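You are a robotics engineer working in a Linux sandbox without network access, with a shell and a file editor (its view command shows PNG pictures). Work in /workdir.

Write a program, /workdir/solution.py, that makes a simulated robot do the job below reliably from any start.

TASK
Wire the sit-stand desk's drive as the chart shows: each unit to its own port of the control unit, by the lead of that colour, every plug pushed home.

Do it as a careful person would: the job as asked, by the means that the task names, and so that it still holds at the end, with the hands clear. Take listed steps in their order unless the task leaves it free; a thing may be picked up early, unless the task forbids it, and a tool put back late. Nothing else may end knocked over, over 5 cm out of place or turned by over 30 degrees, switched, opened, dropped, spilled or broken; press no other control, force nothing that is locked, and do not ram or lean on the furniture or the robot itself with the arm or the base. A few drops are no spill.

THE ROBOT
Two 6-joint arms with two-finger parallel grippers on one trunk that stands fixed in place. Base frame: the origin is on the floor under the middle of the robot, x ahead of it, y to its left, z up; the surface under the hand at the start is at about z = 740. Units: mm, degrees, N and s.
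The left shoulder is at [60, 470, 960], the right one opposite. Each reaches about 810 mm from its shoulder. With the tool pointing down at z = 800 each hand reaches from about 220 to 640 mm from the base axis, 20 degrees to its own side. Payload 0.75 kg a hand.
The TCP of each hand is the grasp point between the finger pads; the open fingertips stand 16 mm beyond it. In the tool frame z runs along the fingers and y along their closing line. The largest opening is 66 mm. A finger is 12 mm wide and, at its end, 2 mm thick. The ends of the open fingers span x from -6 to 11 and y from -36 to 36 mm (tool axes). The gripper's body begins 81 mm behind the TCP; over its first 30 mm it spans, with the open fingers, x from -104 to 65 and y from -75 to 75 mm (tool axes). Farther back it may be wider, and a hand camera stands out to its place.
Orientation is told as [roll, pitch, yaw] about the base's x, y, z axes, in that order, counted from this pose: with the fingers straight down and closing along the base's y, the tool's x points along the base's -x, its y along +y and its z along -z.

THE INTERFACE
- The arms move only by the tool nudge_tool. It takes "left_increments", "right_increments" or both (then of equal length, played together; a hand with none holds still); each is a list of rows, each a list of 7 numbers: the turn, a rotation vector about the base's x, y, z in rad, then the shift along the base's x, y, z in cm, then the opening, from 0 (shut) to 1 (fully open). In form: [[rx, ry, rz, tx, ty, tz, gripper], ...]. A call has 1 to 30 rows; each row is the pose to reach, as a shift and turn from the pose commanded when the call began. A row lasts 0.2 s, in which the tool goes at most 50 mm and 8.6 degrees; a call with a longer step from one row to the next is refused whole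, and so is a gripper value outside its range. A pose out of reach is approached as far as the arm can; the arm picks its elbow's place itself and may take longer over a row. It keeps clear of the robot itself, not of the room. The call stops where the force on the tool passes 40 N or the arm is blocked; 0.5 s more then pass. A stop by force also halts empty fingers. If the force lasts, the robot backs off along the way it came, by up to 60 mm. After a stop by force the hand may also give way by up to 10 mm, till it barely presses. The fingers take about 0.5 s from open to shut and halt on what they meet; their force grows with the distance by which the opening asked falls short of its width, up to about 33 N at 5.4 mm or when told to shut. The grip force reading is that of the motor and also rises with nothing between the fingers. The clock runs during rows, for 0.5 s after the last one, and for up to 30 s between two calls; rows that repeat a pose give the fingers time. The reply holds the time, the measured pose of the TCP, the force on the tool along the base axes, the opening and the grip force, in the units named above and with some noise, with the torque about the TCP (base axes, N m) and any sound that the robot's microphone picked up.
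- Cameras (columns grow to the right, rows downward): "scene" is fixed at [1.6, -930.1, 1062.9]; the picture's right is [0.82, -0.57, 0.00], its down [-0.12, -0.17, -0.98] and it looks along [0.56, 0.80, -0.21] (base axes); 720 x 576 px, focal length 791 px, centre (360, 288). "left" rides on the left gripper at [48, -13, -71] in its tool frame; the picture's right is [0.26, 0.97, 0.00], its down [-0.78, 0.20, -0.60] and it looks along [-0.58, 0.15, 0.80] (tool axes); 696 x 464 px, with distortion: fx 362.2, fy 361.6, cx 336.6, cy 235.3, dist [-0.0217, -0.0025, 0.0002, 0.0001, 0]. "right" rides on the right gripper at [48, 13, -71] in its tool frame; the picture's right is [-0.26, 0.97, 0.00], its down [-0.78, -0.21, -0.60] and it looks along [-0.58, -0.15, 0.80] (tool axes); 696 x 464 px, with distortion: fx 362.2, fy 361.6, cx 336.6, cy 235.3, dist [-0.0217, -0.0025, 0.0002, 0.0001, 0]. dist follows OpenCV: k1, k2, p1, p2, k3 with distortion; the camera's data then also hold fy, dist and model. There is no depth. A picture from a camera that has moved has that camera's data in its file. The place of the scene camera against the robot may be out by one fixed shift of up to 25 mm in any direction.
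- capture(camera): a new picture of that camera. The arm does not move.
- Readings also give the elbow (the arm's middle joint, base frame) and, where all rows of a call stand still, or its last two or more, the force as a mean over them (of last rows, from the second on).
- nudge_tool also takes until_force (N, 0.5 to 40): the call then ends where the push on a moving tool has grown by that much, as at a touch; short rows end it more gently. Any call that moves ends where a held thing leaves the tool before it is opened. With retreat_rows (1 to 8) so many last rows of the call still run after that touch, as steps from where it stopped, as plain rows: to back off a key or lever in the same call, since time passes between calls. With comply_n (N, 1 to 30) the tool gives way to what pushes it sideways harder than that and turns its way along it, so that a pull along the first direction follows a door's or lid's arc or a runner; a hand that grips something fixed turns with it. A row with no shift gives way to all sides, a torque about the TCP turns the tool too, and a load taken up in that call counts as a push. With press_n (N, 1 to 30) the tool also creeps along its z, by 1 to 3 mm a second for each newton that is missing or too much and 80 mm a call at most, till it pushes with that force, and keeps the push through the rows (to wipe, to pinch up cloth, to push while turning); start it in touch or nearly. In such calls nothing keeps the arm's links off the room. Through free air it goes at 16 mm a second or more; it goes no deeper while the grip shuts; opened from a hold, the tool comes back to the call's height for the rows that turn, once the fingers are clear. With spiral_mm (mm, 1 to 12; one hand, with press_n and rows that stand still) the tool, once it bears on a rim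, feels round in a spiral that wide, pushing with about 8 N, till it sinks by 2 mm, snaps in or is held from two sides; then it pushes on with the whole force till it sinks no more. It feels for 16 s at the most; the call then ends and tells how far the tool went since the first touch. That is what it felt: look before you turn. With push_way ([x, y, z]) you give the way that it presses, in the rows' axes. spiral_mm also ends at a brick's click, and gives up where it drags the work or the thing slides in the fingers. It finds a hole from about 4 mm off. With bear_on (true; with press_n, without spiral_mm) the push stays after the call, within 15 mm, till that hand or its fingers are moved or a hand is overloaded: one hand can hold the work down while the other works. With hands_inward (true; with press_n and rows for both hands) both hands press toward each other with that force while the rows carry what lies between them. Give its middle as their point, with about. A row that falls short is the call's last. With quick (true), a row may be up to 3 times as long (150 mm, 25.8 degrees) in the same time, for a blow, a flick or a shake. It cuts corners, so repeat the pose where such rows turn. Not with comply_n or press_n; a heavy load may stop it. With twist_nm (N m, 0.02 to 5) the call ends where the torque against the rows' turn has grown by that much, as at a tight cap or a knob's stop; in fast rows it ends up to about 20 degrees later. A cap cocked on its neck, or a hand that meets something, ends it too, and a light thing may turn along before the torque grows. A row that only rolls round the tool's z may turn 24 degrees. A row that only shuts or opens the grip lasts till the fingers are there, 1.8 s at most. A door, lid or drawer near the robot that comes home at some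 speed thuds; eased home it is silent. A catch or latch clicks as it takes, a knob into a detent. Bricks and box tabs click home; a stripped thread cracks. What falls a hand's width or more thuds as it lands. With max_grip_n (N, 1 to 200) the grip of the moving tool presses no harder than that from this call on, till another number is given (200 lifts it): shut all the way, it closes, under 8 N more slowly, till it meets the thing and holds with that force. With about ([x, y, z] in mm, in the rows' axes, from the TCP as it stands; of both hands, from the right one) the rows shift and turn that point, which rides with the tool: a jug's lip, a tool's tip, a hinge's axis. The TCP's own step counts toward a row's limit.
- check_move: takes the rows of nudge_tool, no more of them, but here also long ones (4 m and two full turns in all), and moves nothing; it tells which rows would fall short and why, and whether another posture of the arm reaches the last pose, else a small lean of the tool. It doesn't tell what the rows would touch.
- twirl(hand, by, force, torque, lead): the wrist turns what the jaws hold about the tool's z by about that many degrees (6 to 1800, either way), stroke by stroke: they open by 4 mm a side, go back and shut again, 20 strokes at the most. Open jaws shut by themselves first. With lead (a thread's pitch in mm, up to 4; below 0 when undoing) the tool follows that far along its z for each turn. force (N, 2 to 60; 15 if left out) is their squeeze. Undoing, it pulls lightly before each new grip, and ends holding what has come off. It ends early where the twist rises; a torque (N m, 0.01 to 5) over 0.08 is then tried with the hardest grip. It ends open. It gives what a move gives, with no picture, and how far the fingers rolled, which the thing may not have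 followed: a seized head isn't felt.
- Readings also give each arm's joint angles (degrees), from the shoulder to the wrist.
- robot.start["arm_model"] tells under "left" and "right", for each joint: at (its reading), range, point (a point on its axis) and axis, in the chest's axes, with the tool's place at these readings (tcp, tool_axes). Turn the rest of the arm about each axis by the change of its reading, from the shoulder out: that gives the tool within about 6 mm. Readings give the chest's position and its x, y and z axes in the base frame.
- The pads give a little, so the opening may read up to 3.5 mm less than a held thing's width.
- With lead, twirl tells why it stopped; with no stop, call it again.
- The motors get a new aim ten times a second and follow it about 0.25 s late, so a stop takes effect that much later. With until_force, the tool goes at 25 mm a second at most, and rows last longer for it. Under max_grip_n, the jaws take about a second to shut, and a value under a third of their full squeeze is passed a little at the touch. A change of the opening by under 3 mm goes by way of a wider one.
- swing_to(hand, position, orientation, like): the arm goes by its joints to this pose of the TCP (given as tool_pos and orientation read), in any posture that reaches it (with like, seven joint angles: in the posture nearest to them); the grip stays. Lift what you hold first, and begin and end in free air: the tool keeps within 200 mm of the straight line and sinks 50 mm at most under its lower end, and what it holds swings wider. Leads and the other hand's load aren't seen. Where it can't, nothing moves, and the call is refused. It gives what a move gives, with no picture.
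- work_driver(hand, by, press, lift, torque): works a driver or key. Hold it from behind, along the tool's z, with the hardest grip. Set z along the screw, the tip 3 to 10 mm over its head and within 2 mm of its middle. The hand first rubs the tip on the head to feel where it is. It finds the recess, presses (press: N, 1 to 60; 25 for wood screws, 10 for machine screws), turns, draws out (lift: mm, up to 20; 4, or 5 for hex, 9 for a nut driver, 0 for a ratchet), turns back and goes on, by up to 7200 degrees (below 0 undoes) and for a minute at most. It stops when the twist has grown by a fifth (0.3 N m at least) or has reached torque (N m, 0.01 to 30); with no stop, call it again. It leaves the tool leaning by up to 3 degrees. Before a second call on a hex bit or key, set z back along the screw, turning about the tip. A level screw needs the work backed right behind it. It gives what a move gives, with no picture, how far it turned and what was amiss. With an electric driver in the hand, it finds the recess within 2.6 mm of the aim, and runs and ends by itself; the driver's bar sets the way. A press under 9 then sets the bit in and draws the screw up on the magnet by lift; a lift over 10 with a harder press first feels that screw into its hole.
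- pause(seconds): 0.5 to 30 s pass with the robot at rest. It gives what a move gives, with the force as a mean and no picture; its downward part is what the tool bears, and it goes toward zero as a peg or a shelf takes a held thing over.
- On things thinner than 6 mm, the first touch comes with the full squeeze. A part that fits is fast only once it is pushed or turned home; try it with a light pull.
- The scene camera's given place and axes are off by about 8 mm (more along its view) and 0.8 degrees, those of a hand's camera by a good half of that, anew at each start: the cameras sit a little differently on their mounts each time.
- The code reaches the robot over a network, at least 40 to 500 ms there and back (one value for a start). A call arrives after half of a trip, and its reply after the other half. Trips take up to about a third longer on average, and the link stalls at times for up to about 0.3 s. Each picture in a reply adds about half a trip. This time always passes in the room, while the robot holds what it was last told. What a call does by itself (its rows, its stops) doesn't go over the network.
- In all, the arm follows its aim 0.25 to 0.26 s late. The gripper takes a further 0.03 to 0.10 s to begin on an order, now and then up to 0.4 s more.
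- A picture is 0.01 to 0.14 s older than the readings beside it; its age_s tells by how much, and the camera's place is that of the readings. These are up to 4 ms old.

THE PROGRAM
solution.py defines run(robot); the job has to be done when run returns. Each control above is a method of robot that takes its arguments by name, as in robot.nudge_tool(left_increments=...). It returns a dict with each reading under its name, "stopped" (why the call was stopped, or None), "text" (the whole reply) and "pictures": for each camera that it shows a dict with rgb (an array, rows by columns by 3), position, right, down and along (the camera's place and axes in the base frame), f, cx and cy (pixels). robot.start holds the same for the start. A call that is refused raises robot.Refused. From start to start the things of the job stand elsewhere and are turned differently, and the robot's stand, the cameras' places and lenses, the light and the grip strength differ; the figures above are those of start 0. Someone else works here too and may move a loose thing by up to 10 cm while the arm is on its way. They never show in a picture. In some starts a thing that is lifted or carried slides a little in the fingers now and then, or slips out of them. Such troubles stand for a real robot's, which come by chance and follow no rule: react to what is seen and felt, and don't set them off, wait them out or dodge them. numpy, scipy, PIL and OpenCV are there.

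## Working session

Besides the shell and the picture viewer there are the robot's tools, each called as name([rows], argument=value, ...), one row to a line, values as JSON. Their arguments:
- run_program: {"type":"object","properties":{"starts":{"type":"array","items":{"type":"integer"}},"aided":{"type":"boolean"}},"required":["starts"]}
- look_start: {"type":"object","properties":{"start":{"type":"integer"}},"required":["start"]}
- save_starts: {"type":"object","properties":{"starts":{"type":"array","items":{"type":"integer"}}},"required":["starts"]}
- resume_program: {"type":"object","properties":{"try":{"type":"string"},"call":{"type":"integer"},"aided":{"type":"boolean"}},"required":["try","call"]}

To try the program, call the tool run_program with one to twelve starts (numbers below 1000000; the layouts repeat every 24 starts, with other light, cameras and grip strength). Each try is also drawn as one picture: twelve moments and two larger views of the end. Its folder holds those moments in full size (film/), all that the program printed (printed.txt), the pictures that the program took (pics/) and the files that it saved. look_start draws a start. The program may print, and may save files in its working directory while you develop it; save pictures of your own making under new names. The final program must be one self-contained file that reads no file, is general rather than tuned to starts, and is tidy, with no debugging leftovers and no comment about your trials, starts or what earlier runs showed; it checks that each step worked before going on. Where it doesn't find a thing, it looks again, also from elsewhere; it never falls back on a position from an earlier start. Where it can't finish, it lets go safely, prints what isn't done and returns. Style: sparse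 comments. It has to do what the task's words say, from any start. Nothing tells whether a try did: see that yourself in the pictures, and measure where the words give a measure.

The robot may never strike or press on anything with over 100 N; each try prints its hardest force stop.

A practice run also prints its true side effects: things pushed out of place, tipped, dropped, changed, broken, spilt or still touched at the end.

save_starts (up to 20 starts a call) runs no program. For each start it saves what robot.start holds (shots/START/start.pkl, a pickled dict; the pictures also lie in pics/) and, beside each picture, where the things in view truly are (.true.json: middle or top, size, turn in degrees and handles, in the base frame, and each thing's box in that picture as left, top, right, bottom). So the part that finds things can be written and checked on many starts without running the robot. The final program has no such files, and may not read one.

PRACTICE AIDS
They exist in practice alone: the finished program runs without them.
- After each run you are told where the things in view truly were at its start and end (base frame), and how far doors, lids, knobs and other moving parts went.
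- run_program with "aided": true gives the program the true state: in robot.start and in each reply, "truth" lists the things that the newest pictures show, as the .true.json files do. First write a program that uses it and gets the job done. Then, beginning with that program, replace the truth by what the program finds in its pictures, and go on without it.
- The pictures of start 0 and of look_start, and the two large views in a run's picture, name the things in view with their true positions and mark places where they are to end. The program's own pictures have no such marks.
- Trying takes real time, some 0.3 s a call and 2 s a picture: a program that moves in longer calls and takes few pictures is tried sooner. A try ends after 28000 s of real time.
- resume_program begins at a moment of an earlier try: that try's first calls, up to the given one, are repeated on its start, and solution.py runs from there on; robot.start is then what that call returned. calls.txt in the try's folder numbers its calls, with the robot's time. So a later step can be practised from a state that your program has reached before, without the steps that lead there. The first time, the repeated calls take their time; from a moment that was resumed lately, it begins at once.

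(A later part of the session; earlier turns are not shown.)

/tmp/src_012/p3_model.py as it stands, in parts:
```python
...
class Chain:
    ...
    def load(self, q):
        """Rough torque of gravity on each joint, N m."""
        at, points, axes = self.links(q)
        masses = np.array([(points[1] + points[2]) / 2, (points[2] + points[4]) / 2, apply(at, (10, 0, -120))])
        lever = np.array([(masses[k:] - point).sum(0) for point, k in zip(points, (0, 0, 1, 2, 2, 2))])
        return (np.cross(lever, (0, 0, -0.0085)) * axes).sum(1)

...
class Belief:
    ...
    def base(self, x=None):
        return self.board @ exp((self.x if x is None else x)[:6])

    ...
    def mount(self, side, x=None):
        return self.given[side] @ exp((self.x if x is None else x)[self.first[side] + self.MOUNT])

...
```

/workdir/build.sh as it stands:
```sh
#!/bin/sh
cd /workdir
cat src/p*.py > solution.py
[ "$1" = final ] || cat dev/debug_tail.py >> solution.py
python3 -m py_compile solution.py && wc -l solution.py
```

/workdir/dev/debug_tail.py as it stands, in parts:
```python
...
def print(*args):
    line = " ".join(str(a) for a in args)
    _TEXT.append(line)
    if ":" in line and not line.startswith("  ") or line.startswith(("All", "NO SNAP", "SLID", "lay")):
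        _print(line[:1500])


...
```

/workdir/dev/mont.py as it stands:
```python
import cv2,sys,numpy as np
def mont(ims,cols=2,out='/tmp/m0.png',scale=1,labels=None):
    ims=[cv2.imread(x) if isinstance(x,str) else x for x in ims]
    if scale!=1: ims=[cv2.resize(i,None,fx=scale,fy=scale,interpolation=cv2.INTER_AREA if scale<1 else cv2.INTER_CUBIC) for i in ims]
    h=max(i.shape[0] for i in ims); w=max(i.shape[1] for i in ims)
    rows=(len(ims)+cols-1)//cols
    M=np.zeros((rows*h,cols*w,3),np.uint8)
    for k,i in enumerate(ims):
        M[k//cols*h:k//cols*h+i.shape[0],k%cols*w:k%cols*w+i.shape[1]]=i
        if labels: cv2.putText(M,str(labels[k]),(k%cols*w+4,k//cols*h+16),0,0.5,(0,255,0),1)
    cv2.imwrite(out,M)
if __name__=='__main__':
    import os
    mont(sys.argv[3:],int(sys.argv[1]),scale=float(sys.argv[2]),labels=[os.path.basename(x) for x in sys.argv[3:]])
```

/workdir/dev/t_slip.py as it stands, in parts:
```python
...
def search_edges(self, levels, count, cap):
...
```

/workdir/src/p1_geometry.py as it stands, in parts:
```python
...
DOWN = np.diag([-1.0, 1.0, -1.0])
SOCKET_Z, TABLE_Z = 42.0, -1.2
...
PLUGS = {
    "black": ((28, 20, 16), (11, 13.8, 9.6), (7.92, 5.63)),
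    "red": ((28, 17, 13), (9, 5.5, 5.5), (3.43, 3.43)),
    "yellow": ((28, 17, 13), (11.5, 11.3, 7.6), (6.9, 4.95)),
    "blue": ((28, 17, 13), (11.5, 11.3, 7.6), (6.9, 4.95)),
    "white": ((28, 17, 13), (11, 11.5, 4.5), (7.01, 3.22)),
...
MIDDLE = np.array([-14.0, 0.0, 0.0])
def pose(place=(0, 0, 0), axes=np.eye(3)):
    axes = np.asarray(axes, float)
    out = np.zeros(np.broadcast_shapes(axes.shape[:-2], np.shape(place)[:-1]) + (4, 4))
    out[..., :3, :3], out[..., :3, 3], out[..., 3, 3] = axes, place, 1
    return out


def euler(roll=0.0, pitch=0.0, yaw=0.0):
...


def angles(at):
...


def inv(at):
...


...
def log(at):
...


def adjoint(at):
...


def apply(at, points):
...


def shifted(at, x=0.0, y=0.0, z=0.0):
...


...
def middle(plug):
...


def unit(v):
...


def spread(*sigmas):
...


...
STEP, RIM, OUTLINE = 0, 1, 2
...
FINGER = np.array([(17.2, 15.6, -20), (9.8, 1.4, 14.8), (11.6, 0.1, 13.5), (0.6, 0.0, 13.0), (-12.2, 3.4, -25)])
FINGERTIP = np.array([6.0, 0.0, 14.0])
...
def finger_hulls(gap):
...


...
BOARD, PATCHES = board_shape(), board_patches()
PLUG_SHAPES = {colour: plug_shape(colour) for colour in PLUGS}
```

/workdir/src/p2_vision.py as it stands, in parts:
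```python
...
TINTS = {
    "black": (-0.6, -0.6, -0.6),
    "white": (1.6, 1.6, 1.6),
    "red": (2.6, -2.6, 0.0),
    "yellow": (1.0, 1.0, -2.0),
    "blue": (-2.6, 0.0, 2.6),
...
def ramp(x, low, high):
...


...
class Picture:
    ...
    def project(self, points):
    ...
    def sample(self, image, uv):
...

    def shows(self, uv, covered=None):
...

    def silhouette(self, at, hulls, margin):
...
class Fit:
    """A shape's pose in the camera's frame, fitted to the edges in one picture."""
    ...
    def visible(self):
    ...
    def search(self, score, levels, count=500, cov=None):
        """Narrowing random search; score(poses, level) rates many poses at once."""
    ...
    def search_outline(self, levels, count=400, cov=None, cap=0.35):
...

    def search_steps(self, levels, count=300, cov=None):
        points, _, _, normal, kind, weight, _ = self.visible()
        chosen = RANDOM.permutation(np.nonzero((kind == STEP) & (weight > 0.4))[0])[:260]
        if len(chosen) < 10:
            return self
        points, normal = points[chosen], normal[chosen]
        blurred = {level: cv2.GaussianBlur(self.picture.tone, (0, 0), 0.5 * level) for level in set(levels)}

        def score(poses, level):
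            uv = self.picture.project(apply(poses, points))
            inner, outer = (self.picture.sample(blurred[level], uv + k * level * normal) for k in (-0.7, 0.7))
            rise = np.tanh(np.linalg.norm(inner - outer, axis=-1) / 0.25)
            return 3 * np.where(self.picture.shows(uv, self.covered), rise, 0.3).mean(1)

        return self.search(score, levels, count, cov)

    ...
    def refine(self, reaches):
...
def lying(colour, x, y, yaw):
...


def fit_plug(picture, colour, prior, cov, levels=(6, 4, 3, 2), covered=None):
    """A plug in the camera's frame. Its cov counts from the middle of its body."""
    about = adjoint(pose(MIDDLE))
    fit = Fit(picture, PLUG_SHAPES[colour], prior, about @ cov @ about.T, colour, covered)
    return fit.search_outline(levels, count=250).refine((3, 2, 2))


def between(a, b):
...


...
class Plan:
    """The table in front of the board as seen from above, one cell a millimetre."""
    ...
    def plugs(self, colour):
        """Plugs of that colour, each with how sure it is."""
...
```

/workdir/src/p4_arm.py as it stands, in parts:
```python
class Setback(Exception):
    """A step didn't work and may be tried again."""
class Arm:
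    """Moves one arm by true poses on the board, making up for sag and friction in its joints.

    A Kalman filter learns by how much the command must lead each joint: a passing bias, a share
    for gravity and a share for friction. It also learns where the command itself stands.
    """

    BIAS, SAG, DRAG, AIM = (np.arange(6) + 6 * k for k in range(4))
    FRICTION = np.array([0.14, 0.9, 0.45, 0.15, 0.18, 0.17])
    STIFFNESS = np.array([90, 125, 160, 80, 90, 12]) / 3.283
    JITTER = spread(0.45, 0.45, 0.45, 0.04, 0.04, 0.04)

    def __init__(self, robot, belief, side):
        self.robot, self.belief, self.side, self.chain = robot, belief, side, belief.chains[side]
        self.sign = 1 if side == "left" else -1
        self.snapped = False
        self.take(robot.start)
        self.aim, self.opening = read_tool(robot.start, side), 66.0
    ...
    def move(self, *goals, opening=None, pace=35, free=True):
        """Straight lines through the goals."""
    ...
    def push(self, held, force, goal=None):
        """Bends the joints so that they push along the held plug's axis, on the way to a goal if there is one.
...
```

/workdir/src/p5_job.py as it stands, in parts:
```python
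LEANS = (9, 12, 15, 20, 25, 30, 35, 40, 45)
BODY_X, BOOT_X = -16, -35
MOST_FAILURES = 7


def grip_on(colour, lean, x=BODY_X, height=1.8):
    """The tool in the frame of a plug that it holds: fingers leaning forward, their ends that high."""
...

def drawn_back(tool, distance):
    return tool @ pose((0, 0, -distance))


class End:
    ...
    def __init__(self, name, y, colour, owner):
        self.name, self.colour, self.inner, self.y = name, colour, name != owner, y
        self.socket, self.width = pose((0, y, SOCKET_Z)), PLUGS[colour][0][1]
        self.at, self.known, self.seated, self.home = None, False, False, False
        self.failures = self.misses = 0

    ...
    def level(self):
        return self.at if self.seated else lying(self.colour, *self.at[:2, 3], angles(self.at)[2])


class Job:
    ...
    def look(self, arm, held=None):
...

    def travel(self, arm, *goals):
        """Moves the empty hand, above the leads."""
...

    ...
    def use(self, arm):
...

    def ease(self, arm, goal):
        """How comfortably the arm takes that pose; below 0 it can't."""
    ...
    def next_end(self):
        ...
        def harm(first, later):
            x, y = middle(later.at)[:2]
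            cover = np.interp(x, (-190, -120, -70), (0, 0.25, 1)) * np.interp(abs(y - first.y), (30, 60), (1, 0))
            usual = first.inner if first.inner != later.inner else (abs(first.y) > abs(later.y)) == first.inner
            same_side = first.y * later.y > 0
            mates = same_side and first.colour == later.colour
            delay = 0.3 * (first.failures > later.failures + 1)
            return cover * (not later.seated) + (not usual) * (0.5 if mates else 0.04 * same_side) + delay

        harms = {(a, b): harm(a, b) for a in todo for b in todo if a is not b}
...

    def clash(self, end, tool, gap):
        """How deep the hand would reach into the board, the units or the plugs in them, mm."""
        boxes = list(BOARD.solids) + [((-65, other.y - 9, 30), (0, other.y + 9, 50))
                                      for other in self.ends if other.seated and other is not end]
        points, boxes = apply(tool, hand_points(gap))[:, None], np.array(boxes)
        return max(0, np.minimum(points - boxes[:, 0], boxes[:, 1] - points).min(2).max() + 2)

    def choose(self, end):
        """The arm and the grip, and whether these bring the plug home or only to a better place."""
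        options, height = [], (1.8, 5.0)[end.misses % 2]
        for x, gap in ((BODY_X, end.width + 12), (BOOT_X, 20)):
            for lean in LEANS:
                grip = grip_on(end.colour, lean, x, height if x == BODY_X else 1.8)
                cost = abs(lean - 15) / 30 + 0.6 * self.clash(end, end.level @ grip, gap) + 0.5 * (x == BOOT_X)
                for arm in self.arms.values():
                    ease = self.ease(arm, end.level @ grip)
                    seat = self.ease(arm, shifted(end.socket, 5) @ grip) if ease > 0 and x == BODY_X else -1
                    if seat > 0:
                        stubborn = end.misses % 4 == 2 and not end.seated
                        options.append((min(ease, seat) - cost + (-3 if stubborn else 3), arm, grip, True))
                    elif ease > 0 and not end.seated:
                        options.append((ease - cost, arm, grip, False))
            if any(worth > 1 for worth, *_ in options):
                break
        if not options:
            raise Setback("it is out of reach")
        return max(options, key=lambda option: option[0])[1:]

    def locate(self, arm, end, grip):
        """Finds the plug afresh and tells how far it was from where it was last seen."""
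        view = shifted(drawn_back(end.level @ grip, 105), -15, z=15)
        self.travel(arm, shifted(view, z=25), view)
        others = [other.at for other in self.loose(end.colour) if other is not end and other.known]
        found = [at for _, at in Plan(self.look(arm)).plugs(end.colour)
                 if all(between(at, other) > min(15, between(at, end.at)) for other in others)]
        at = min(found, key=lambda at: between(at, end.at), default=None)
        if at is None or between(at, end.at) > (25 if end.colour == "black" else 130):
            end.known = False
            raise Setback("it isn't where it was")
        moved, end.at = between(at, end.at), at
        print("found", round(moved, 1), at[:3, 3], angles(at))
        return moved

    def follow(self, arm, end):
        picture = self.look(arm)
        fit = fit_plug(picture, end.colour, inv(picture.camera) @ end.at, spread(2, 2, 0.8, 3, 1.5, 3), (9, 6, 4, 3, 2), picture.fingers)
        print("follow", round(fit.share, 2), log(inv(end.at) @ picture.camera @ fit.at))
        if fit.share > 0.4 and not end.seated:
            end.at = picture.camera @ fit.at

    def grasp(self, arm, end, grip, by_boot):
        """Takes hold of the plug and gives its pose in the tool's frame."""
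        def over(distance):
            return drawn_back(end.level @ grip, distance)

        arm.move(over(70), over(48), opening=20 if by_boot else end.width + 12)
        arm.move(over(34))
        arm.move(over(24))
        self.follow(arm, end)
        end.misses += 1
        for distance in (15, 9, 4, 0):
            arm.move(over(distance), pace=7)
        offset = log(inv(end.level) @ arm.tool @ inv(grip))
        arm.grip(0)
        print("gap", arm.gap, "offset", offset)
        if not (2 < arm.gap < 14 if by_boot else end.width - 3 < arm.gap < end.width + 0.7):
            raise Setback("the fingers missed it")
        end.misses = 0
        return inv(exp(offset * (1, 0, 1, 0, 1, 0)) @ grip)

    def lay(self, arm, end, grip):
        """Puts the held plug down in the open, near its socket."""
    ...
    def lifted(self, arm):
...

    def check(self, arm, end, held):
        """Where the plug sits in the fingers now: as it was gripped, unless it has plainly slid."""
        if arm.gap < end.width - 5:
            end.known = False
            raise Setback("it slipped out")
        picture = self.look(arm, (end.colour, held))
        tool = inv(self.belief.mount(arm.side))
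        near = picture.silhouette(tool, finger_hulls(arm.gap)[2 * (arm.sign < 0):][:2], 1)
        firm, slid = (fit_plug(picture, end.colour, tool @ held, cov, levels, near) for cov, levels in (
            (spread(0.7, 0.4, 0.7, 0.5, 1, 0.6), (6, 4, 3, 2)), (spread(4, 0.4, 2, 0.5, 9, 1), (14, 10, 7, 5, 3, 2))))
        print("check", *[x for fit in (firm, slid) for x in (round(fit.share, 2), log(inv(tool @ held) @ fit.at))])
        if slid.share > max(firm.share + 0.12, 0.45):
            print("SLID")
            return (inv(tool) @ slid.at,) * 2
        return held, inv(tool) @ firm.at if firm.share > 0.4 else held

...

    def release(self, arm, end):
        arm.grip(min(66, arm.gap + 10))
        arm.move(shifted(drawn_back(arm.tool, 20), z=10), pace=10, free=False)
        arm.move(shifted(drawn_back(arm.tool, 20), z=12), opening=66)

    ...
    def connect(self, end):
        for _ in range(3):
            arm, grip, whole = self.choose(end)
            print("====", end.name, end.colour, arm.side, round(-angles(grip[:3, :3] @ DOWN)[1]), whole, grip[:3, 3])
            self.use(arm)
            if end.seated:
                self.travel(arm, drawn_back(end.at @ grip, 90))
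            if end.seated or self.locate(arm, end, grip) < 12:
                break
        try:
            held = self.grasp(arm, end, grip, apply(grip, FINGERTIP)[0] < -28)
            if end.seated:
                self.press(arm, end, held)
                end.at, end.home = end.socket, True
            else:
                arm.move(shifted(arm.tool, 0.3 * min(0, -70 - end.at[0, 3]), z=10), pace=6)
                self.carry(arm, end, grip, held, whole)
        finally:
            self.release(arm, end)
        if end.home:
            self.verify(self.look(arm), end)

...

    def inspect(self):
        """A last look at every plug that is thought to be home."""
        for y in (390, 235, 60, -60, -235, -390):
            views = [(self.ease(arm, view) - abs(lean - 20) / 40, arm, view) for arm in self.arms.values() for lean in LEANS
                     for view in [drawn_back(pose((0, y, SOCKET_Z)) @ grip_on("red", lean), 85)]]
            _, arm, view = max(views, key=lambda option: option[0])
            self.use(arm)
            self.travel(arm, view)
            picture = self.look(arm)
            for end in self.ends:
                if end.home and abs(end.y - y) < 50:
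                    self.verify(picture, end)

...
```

View /tmp/m0.png

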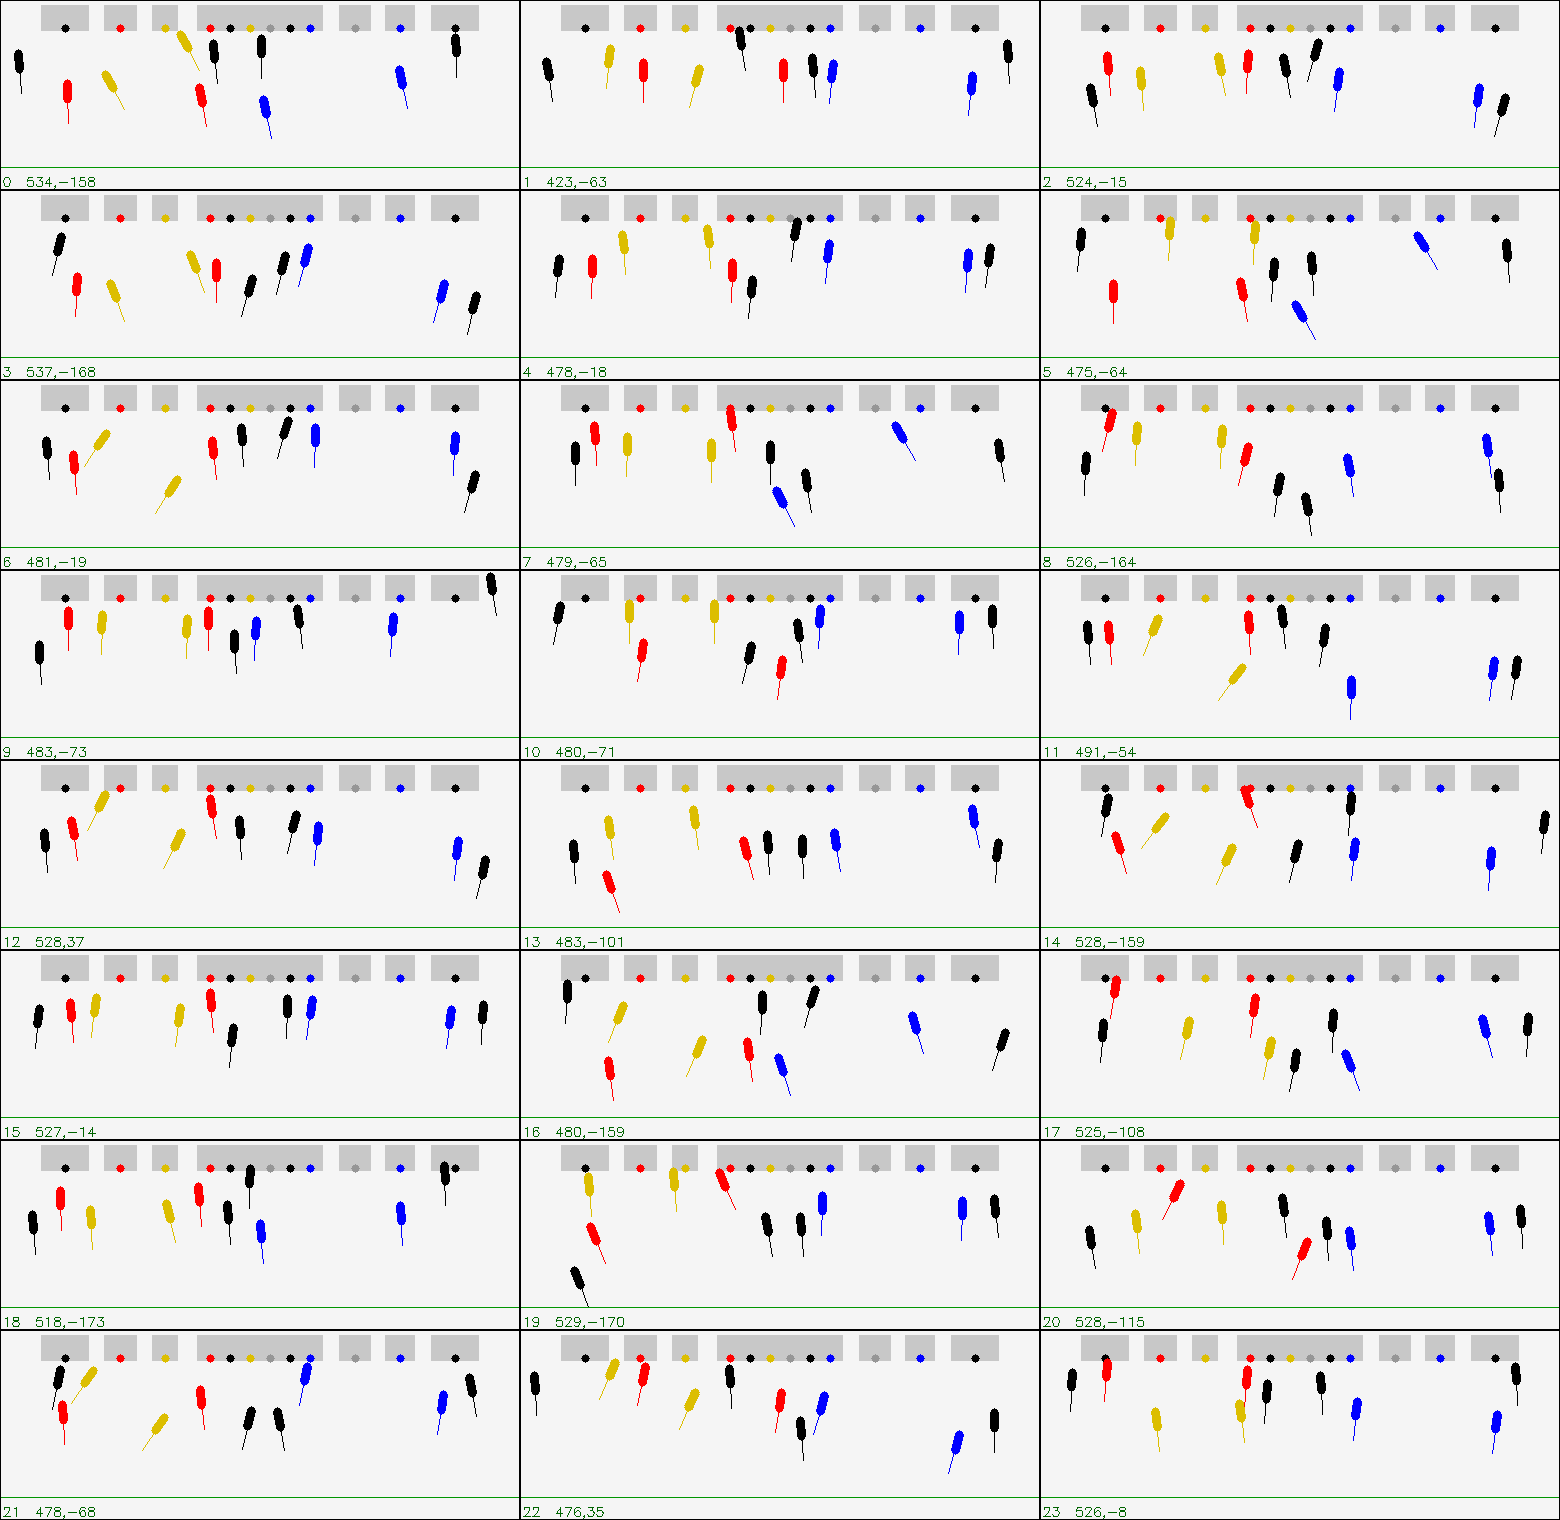

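```bash
cd /workdir && cat dev/t_choose.py && cat > dev/t_behind.py <<'EOF'
exec(open('/workdir/dev/lib.py').read())
st=pickle.load(open('shots/0/start.pkl','rb'))
class R: start=st
job=Job(R); job.belief.x[:]=0
def behind(lean):
    axes = euler(pitch=-lean) @ DOWN
    return pose(np.array([-28, 0, -0.5]) - axes @ FINGER[3], axes)
for o in ((423,-63),(478,-18),(480,-159),(528,37),(537,-168),(555,-60)):
    job.belief.board=pose((*o,741))
    print(o)
    for e in sorted(job.ends,key=lambda e:-e.y):
        row=[]
        for lean in (15,20,25,30,35,45):
            row.append(max((min(job.ease(a,shifted(e.socket,d)@behind(lean)) for d in (-14,4)),a.side[0]) for a in job.arms.values()))
        print('  %5d'%e.y,' '.join('%5.2f%s'%r for r in row))
EOF
python dev/t_behind.py
```

```text
exec(open('/workdir/dev/lib.py').read())
import time,io,contextlib
COL=dict(motor='black',red='red',yellow='yellow',blue='blue')
for i in map(int,sys.argv[1:]):
    st=pickle.load(open(f'shots/{i}/start.pkl','rb'))
    class R: start=st
    job=Job(R); B=job.belief.base()
    things={}
    for f in glob.glob(f'shots/{i}/pics/*.true.json'):
        d=json.load(open(f)); d=d if isinstance(d,list) else d['things']
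        for t in d: things[(t['name'],tuple(t.get('centre',())))]=t
    job.surveys=5
    for c in ('black','red','yellow','blue'):
        found=[]
        for t in things.values():
            if t['name'].endswith('lead plug') and COL[t['name'].split()[0]]==c:
                p=apply(inv(B),t['centre']); a=t['yaw']+90
                found.append(lying(c,p[0]+13.5*np.cos(np.radians(a)),p[1]+13.5*np.sin(np.radians(a)),a))
        with contextlib.redirect_stdout(io.StringIO()): job.assign(job.loose(c),found)
    for e in job.loose('white'): e.at,e.known=lying('white',-120,-150 if e.inner else -320,0),True
    out=[]; t0=time.time()
    while e:=job.next_end():
        try:
            arm,grip,whole=job.choose(e); cl=job.clash(e,e.level@grip,e.width+12 if grip[0,3]>-33 else 20)
            out.append('%s:%s%d%s%s'%(e.name[:5],arm.side[0],round(-angles(grip[:3,:3]@DOWN)[1]),'' if whole else '(BOOT)' if apply(grip,FINGERTIP)[0]<-28 else '(RELAY)','!%.0f'%cl if cl>0 else ''))
        except Setback: out.append(e.name+':UNREACH')
        e.home=e.seated=True; e.at=e.socket
    print(i,job.belief.placed,B[:2,3].round(),' '.join(out),'%.0fs'%(time.time()-t0))
(423, -63)
    390  1.00l  0.83l  0.67l  0.70l -1.00r -1.00r
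    280  1.00l  1.00l  1.00l  1.00l  1.00l  1.00l
    190  1.00l  1.00l  1.00l  1.00l  1.00l  1.00l
    100  1.00l  1.00l  1.00l  1.00r  1.00r  1.00r
     60  1.00r  1.00r  1.00r  1.00r  1.00r  1.00r
     20  1.00r  1.00r  1.00r  1.00r  1.00r  1.00r
    -20  1.00r  1.00r  1.00r  1.00r  1.00r  0.37l
    -60  1.00r  1.00r  1.00r  1.00r  1.00r -1.00r
   -100  1.00r  1.00r  1.00r  1.00r  1.00r -1.00l
   -190  1.00r  1.00r  1.00r  1.00r  1.00r -1.00l
   -280  1.00r  0.74r  0.57r  0.61r -1.00l -1.00l
   -390  0.77r  0.28r -0.14r -0.81r -1.00l -1.00l
(478, -18)
    390  1.00l  0.81l  0.46l  0.34l -1.00r -1.00r
    280  1.00l  1.00l  1.00l  1.00l  1.00l -1.00r
    190  1.00l  1.00l  1.00l  1.00l  1.00l  1.00l
    100  1.00l  1.00l  1.00l  1.00l  1.00l  1.00l
     60  1.00l  1.00l  1.00l  1.00l  1.00l  1.00l
     20  0.54l  0.84l  1.00r  1.00r  1.00r  1.00r
    -20  1.00r  1.00r  1.00r  1.00r  1.00r  1.00r
    -60  1.00r  1.00r  1.00r  1.00r  1.00r  1.00r
   -100  1.00r  1.00r  1.00r  1.00r  1.00r  1.00r
   -190  1.00r  1.00r  1.00r  1.00r  1.00r -1.00l
   -280  1.00r  1.00r  0.90r  0.79r  0.86r -1.00l
   -390  1.00r  0.69r  0.27r -0.66r -1.00l -1.00l
(480, -159)
    390  1.00l  1.00l  1.00l  1.00l  1.00l -1.00r
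    280  1.00l  1.00l  1.00l  1.00l  1.00l  1.00l
    190  1.00l  1.00l  1.00l  1.00l  1.00l  1.00r
    100  1.00r  1.00r  1.00r  1.00r  1.00r  1.00r
     60  1.00r  1.00r  1.00r  1.00r  1.00r  1.00r
     20  1.00r  1.00r  1.00r  1.00r  1.00r  1.00r
    -20  1.00r  1.00r  1.00r  1.00r  1.00r -1.00l
    -60  1.00r  1.00r  1.00r  1.00r  1.00r -1.00l
   -100  1.00r  1.00r  1.00r  1.00r  1.00r -1.00l
   -190  1.00r  0.92r  0.60r  0.48r -1.00r -1.00l
   -280  1.00r  0.63r  0.15r -0.51r -1.00l -1.00l
   -390  1.00r  0.75r  0.36r  0.23r -1.00l -1.00l
(528, 37)
    390  1.00l  0.96l  0.47l  0.05l -0.71l -1.00r
    280  1.00l  1.00l  0.95l  0.70l  0.65l -1.00r
    190  1.00l  1.00l  1.00l  1.00l  1.00l  1.00l
    100  1.00l  1.00l  1.00l  1.00l  1.00l  1.00l
     60  1.00l  1.00l  1.00l  1.00l  1.00l  1.00l
     20  0.84l  1.00l  1.00l  1.00l  1.00l  1.00l
    -20 -0.01l  0.33l  0.64l  0.93l  1.00l  1.00l
    -60  0.13r  0.46r  0.78r  1.00r  1.00r  1.00r
   -100  0.97r  1.00r  1.00r  1.00r  1.00r  1.00r
   -190  1.00r  1.00r  1.00r  1.00r  1.00r  1.00r
   -280  1.00r  1.00r  1.00r  1.00r  1.00r -1.00r
   -390  1.00r  1.00r  0.76r  0.47r  0.45r -1.00l
(537, -168)
    390  1.00l  1.00l  1.00l  1.00l  1.00l  1.00l
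    280  1.00l  1.00l  1.00l  1.00l  1.00l  1.00l
    190 -0.07l  0.27l  0.59l  0.89l  1.00l  1.00l
    100  0.89r  1.00r  1.00r  1.00r  1.00r  1.00r
     60  1.00r  1.00r  1.00r  1.00r  1.00r  1.00r
     20  1.00r  1.00r  1.00r  1.00r  1.00r  1.00r
    -20  1.00r  1.00r  1.00r  1.00r  1.00r  1.00r
    -60  1.00r  1.00r  1.00r  1.00r  1.00r  1.00r
   -100  1.00r  1.00r  1.00r  1.00r  0.94r -1.00l
   -190  1.00r  1.00r  0.78r  0.46r  0.41r -1.00l
   -280  1.00r  0.99r  0.49r -0.00r -0.60r -1.00l
   -390  1.00r  1.00r  0.67r  0.33r -1.00r -1.00l
(555, -60)
    390  1.00l  1.00l  1.00l  0.68l  0.56l -1.00r
    280  1.00l  1.00l  1.00l  1.00l  1.00l  1.00l
    190  1.00l  1.00l  1.00l  1.00l  1.00l  1.00l
    100 -0.04l  0.31l  0.65l  0.96l  1.00l  1.00l
     60 -1.00r -1.00r -0.22r  0.08r  0.35r  0.81r
     20 -0.04r  0.32r  0.66r  0.97r  1.00r  1.00r
    -20  0.76r  1.00r  1.00r  1.00r  1.00r  1.00r
    -60  1.00r  1.00r  1.00r  1.00r  1.00r  1.00r
   -100  1.00r  1.00r  1.00r  1.00r  1.00r  1.00r
   -190  1.00r  1.00r  1.00r  1.00r  1.00r -1.00r
   -280  1.00r  1.00r  0.96r  0.62r  0.50r -1.00l
   -390  1.00r  1.00r  0.61r  0.11r -0.48r -1.00l
```

```bash
cd /workdir && cp -r src /tmp/src_014 && python - <<'EOF'
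import re
def sub(path, old, new, count=1):
    s=open(path).read()
    assert s.count(old)>=1, (path, old)
    open(path,'w').write(s.replace(old,new,count))

# ---- vision
sub('src/p2_vision.py','''    def search_steps(self, levels, count=300, cov=None):''','''    def search_edges(self, levels, count=1000):
        """Like search_outline, but faint and inner edges count too."""
        points, _, _, normal, kind, weight, _ = self.visible()
        if len(points) < 10:
            return self
        blurred = {level: cv2.GaussianBlur(self.picture.tone, (0, 0), 0.5 * level) for level in set(levels)}
        tint, weight = unit(np.array(TINTS[self.colour], np.float32)), np.where(kind == OUTLINE, 1, 2) * weight

        def score(poses, level):
            uv = self.picture.project(apply(poses, points))
            inner, outer = (self.picture.sample(blurred[level], uv + k * level * normal) for k in (-0.7, 0.7))
            size = np.linalg.norm(inner - outer, axis=-1)
            rise = np.tanh(np.where(kind == OUTLINE, np.maximum((inner - outer) @ tint, 0.5 * size), size) / 0.1)
            return np.where(self.picture.shows(uv, self.covered), rise, 0.3) @ weight / weight.sum()

        return self.search(score, levels, count)

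    def search_steps(self, levels, count=300, cov=None):''')
sub('src/p2_vision.py','''def fit_plug(picture, colour, prior, cov, levels=(6, 4, 3, 2), covered=None):
    """A plug in the camera's frame. Its cov counts from the middle of its body."""
    about = adjoint(pose(MIDDLE))
    fit = Fit(picture, PLUG_SHAPES[colour], prior, about @ cov @ about.T, colour, covered)
    return fit.search_outline(levels, count=250).refine((3, 2, 2))
''','''def fit_plug(picture, colour, prior, cov, levels=(6, 4, 3, 2), covered=None, thorough=False):
    """A plug in the camera's frame. Its cov counts from the middle of its body."""
    about = adjoint(pose(MIDDLE))
    fit = Fit(picture, PLUG_SHAPES[colour], prior, about @ cov @ about.T, colour, covered)
    return (fit.search_edges((6, 5, 4, 3, 2)) if thorough else fit.search_outline(levels, count=250)).refine((3, 2, 2))
''')
sub('src/p4_arm.py','STIFFNESS = np.array([90, 125, 160, 80, 90, 12]) / 3.283','STIFFNESS = np.array([68, 125, 160, 70, 90, 12]) / 3.283')

p='src/p5_job.py'
sub(p,'''MOST_FAILURES = 7
''','''MOST_FAILURES = 7
# Usual order by distance from the middle; the short leads hang in the air when home, so they end last.
ORDER = (100, 60, 20, 280, 390, 190)
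''')
sub(p,'''def drawn_back(tool, distance):''','''def behind(lean):
    """The tool in the frame of a plug that it pushes from behind, the fingers astride the lead."""
    axes = euler(pitch=-lean) @ DOWN
    return pose(np.array([-28, 0, -0.5]) - axes @ FINGER[3], axes)


def drawn_back(tool, distance):''')
sub(p,'''        self.socket, self.width = pose((0, y, SOCKET_Z)), PLUGS[colour][0][1]
''','''        self.socket, self.width, self.tip = pose((0, y, SOCKET_Z)), PLUGS[colour][0][1], PLUGS[colour][1][0]
''')
sub(p,'''        return self.at if self.seated else lying(self.colour, *self.at[:2, 3], angles(self.at)[2])
''','''        """Its pose without the roll, which the fingers take out, and flat on the table unless it plainly isn't."""
        _, pitch, yaw = angles(self.at)
        x, y, z = middle(self.at)
        rest = TABLE_Z + PLUGS[self.colour][0][2] / 2
        axes = euler(0, pitch * ramp(abs(pitch), 3, 7), yaw)
        return pose((x, y, rest + (z - rest) * ramp(z - rest, 1.2, 3.5)), axes) @ pose(-MIDDLE)
''')
sub(p,'''            usual = first.inner if first.inner != later.inner else (abs(first.y) > abs(later.y)) == first.inner
            same_side = first.y * later.y > 0
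            mates = same_side and first.colour == later.colour
            delay = 0.3 * (first.failures > later.failures + 1)
            return cover * (not later.seated) + (not usual) * (0.5 if mates else 0.04 * same_side) + delay
''','''            early = first.y * later.y > 0 and ORDER.index(abs(first.y)) > ORDER.index(abs(later.y))
            weight = 0.5 if first.colour == later.colour else 0.2 if abs(first.y) == ORDER[-1] else 0.04
            delay = 0.3 * (first.failures > later.failures + 1)
            return cover * (not later.seated) + early * weight + delay
''')
sub(p,'''        boxes = list(BOARD.solids) + [((-65, other.y - 9, 30), (0, other.y + 9, 50))
                                      for other in self.ends if other.seated and other is not end]
''','''        boxes = [*BOARD.solids, ((-280, -700, -99), (0, 700, -4))]
        boxes += [((-65, other.y - 9, 30), (0, other.y + 9, 50)) for other in self.ends if other.seated]
''')
sub(p,'def clash(self, end, tool, gap):','def clash(self, tool, gap):')
sub(p,'"""How deep the hand would reach into the board, the units or the plugs in them, mm."""','"""How deep the hand would reach into the table, the board, the units or the plugs in them, mm."""')
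sub(p,'self.clash(end, end.level @ grip, gap)','self.clash(end.level @ grip, gap)')
sub(p,'''                        stubborn = end.misses % 4 == 2 and not end.seated
                        options.append((min(ease, seat) - cost + (-3 if stubborn else 3), arm, grip, True))
                    elif ease > 0 and not end.seated:''','''                        options.append((min(ease, seat) - cost + (-3 if end.misses % 4 == 2 else 3), arm, grip, True))
                    elif ease > 0:''')

s=open(p).read()
a=s.index('    def locate(self, arm, end, grip):'); b=s.index('    def grasp(self, arm, end, grip, by_boot):')
s=s[:a]+'''    def locate(self, arm, end, grip):
        """Finds the plug afresh, from farther off if need be, and tells how far it was from where it was last seen."""
        near = shifted(drawn_back(end.level @ grip, 105), -15, z=15)
        far = pose((max(near[0, 3] - 30, 270 - self.belief.base()[0, 3]), 0.5 * (end.y + near[1, 3]), 235), DOWN)
        others = [other.at for other in self.loose(end.colour) if other is not end and other.known]
        end.known = False
        for views in ((shifted(near, z=25), near), (far,)):
            self.travel(arm, *views)
            found = [at for _, at in Plan(self.look(arm)).plugs(end.colour)
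                     if all(between(at, other) > min(15, between(at, end.at)) for other in others)]
            at = min(found, key=lambda at: between(at, end.at), default=None)
            if at is not None and between(at, end.at) < (25 if end.colour == "black" else 200):
                moved, end.at, end.known = between(at, end.at), at, True
                print("found", round(moved, 1), at[:3, 3], angles(at))
                return moved if views[-1] is near else np.inf
        raise Setback("it isn't where it was")

    def follow(self, arm, end):
        picture = self.look(arm)
        fit = fit_plug(picture, end.colour, inv(picture.camera) @ end.at, spread(2, 2, 0.8, 3, 1.5, 3), (9, 6, 4, 3, 2), picture.fingers)
        print("follow", round(fit.share, 2), log(inv(end.at) @ picture.camera @ fit.at))
        if fit.share > 0.4:
            end.at = picture.camera @ fit.at

'''+s[b:]
a=s.index('    def check(self, arm, end, held):'); b=s.index('    def inspect(self):')
s=s[:a]+'''    def check(self, arm, end, held, doubt):
        """Where the plug sits in the fingers now: as it was gripped, unless it has plainly slid."""
        if arm.gap < end.width - 5:
            end.known = False
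            raise Setback("it slipped out")
        picture = self.look(arm, (end.colour, held))
        tool = inv(self.belief.mount(arm.side))
        near = picture.silhouette(tool, finger_hulls(arm.gap)[2 * (arm.sign < 0):][:2], 1)
        firm = fit_plug(picture, end.colour, tool @ held, spread(0.7, 0.4, 0.7, 0.5, 1, 0.6), covered=near)
        loose = [fit_plug(picture, end.colour, tool @ held, spread(2.5 * k, 0.4, 1.7 * k, 0.5, 4 * k, 0.7), covered=near, thorough=True)
                 for k in (1, 2, 3)]
        slid = max(loose, key=lambda fit: fit.share - 0.03 * loose.index(fit))
        print("check", *[x for fit in (firm, slid) for x in (round(fit.share, 2), log(inv(tool @ held) @ fit.at))])
        if slid.share > max(firm.share + (0.04 if doubt else 0.13), 0.45):
            print("SLID")
            return (inv(tool) @ slid.at,) * 2
        return held, inv(tool) @ firm.at if firm.share > 0.4 else held

    def press(self, arm, end, held, most):
        """Pushes along the socket, harder where it sticks, till the plug snaps home or the hand strays."""
        force, arm.snapped = 0.0, False
        off = log(inv(end.socket) @ arm.tool @ held)
        for _ in range(20):
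            before = off[0]
            going = arm.push(held, force, shifted(end.socket, min(before + 2.2, 2.5)) @ inv(held))
            off = log(inv(end.socket) @ arm.tool @ held)
            print("push", force, off, arm.force)
            force += 3.5 * (off[0] - before < 1)
            if arm.snapped or not going or off[0] > 4.5 or np.abs(off[1:3]).max() > 3:
                break
            if force > (most if off[0] > 3 - end.tip else 8):
                break
        arm.push(held, 0)
        end.home = arm.snapped
        return off[0]

    def insert(self, arm, end, gripped):
        """Brings the held plug's tip well into its socket."""
        held = gripped

        def at(x):
            return shifted(end.socket, x - end.tip) @ inv(held)

        arm.move(self.lifted(arm), shifted(at(-60), z=20), shifted(at(-50), z=5), at(-42), pace=20)
        for attempt, aside in enumerate((0, 0, 1.3 * (-1) ** end.failures)):
            for steps in ((-36, -30), (-25, -20, -16, -12)):
                for x in steps:
                    arm.move(at(x), pace=7)
                gripped, held = self.check(arm, end, gripped, doubt=attempt == 1)
            held = held @ pose((0, 0, -aside))
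            for x in (-8, -5, -2):
                arm.move(at(x), pace=7)
                print(x, log(inv(end.socket) @ arm.tool @ held), arm.force)
            depth = self.press(arm, end, held, 8)
            if end.home or depth > 3.5 - end.tip:
                end.at, end.seated = shifted(end.socket, 0 if end.home else min(depth, -3)), True
                return
            print("NOT IN")
            for force in (3, 8):
                arm.push(held, -force, shifted(end.socket, (arm.tool @ held)[0, 3] - 3) @ inv(held))
            arm.move(shifted(arm.tool, -15), at(-44), pace=5, free=False)
        raise Setback("it won't go in")

    def stance(self, end, arms):
        """The arm and the lean to push a plug home with."""
        options = [(self.ease(arm, end.socket @ behind(lean)) - abs(lean - 24) / 25, arm, behind(lean))
                   for arm in arms for lean in LEANS]
        return max(options, key=lambda option: option[0])[1:]

    def shove(self, arm, end):
        """Pushes a plug that stands in its socket home from behind, where it can't slide in the fingers."""
        pushing = self.stance(end, [arm])[1]

        def at(x):
            return shifted(end.at, x) @ pushing

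        for attempt in range(3):
            arm.move(at(-10), at(-15), opening=end.width + 10, pace=7, free=False)
            arm.move(at(-19), pace=7)
            arm.move(at(-14), pace=7)
            self.verify(self.look(arm), end)
            if not end.seated:
                raise Setback("it came out of the socket")
            if attempt and end.at[0, 3] > -1.2:
                end.home = True
                return
            arm.grip(8)
            for x in (-10, -7, -4):
                arm.move(at(x), pace=7)
                print("behind", x, log(inv(end.socket) @ arm.tool @ inv(pushing)), arm.force, arm.gap)
            self.press(arm, end, inv(pushing), 22)
            if end.home:
                end.at = end.socket
                return
            print("NO SNAP")
        raise Setback("it won't go home")

    def release(self, arm):
        arm.grip(max(arm.gap, 14) + 10)
        arm.move(shifted(drawn_back(arm.tool, 20), z=10), pace=10, free=False)
        arm.move(shifted(drawn_back(arm.tool, 20), z=12), opening=66)

    def verify(self, picture, end):
        """Judges from a picture how deep the plug stands in its socket."""
        cov = spread(1, 0.7, 0.7, 1, 1.5, 1)
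        outs = sorted((0, 4, 8), key=lambda out: abs(out + end.at[0, 3]))
        fits = [fit_plug(picture, end.colour, inv(picture.camera) @ shifted(end.socket, -out), cov, (3, 2), picture.fingers)
                for out in outs]
        best = max(fits, key=lambda fit: fit.share + 0.1 * (fit is fits[0]) * end.home)
        x = (picture.camera @ best.at)[0, 3]
        print("seat", end.name, end.home, [(round(fit.share, 2), round((picture.camera @ fit.at)[0, 3], 1)) for fit in fits], best.count, log(inv(end.socket) @ picture.camera @ best.at))
        if best.count < 40:
            return
        if best.share < 0.25:
            end.seated = end.home = end.known = False
        elif x < -2.5 or not end.home:
            end.at, end.home = shifted(end.socket, min(x, 0)), False

    def approach(self, end):
        """Brings the best arm above a loose plug."""
        arm, moved = None, np.inf
        for _ in range(5):
            chosen, grip, whole = self.choose(end)
            if chosen is arm and moved < 12:
                print("====", end.name, end.colour, arm.side, round(-angles(grip[:3, :3] @ DOWN)[1]), whole, grip[:3, 3])
                return arm, grip, whole
            arm = chosen
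            self.use(arm)
            moved = self.locate(arm, end, grip)
        raise Setback("it doesn't lie still")

    def carry(self, arm, end, grip, whole):
        held = self.grasp(arm, end, grip, apply(grip, FINGERTIP)[0] < -28)
        try:
            arm.move(shifted(arm.tool, 0.3 * min(0, -70 - end.at[0, 3]), z=10), pace=6)
            if whole:
                self.insert(arm, end, held)
        finally:
            if arm.gap < 1.5 or "left the tool" in str(arm.reply["stopped"]):
                end.known = False
            elif not end.seated:
                self.lay(arm, end, grip)

    def connect(self, end):
        if end.seated:
            arm, pushing = self.stance(end, self.arms.values())
            print("====", end.name, "again")
            self.use(arm)
            self.travel(arm, drawn_back(shifted(end.at, -10) @ pushing, 90))
        else:
            arm, grip, whole = self.approach(end)
        try:
            if not end.seated:
                self.carry(arm, end, grip, whole)
                arm.grip(end.width + 10)
            if end.seated and not end.home:
                self.shove(arm, end)
        finally:
            self.release(arm)
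        if end.home:
            self.verify(self.look(arm), end)

'''+s[b:]
open(p,'w').write(s)
sub('dev/debug_tail.py','("All", "NO SNAP", "SLID", "lay")','("All", "NO SNAP", "NOT IN", "SLID", "lay")')
EOF
./build.sh; grep -n "draw_out\|\.clash(" src/*.py dev/t_choose.py
```

```text
1462 solution.py
src/p5_job.py:157:                cost = abs(lean - 15) / 30 + 0.6 * self.clash(end.level @ grip, gap) + 0.5 * (x == BOOT_X)
dev/t_choose.py:24:            arm,grip,whole=job.choose(e); cl=job.clash(e,e.level@grip,e.width+12 if grip[0,3]>-33 else 20)
```

```bash
cd /workdir && cat > dev/sub.py <<'EOF'
def sub(path, old, new, count=1):
    path = path if '/' in path else __import__('glob').glob('/workdir/src/'+path+'*')[0]
    s=open(path).read()
    assert s.count(old)>=1, (path, old)
    open(path,'w').write(s.replace(old,new,count))
EOF
python - <<'EOF'
import sys; sys.path.insert(0,'/workdir/dev')
from sub import sub
sub('p5','''            if arm.snapped or not going or off[0] > 4.5 or np.abs(off[1:3]).max() > 3:
                break
            if force > (most if off[0] > 3 - end.tip else 8):
                break
''','''            if arm.snapped or not going or force > most or off[0] > 4.5 or np.abs(off[1:3]).max() > 3:
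                break
''')
sub('p5','''    def release(self, arm):
        arm.grip(max(arm.gap, 14) + 10)
''','''    def release(self, arm, end):
        arm.grip(min(end.width, arm.gap + 6) + 10)
''')
sub('p5','self.release(arm)','self.release(arm, end)')
sub('p5','''                self.carry(arm, end, grip, whole)
                arm.grip(end.width + 10)
''','''                self.carry(arm, end, grip, whole)
''')
sub('p5','''        for attempt in range(3):
            arm.move(at(-10), at(-15), opening''','''        arm.grip(end.width + 10)
        for attempt in range(3):
            arm.move(at(-10), at(-15), opening''')
sub('dev/t_choose.py','job.clash(e,e.level','job.clash(e.level')
EOF
./build.sh; timeout 500 python dev/t_choose.py 0 1 9 19
```

```text
1460 solution.py
0 True [ 534. -159.] KEYS:r15 M2:r15 USB:r15 keypa:r12 M1:r15 SENSE:r25 DC:r20 bump :l30 power:l15 left :l15 right:r15 charg:r9 5s
1 True [424. -64.] M1:r15 DC:r30 SENSE:l35 power:l15 bump :l12 left :l9 M2:r15 USB:r15 KEYS:r15 keypa:r9 right:r9 charg:r9 5s
9 True [483. -74.] M2:r15 KEYS:r15 USB:r15 keypa:r15 M1:r25 SENSE:l45 DC:l45 bump :l15 power:l15 left :l12 right:r25(BOOT)!9 charg:r9 5s
19 True [ 529. -171.] DC:r20 M1:r15 SENSE:r40 power:l15 bump :l35 left :l15 KEYS:r15 M2:r15 USB:r9 keypa:r12 right:r15 charg:r9 5s
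```

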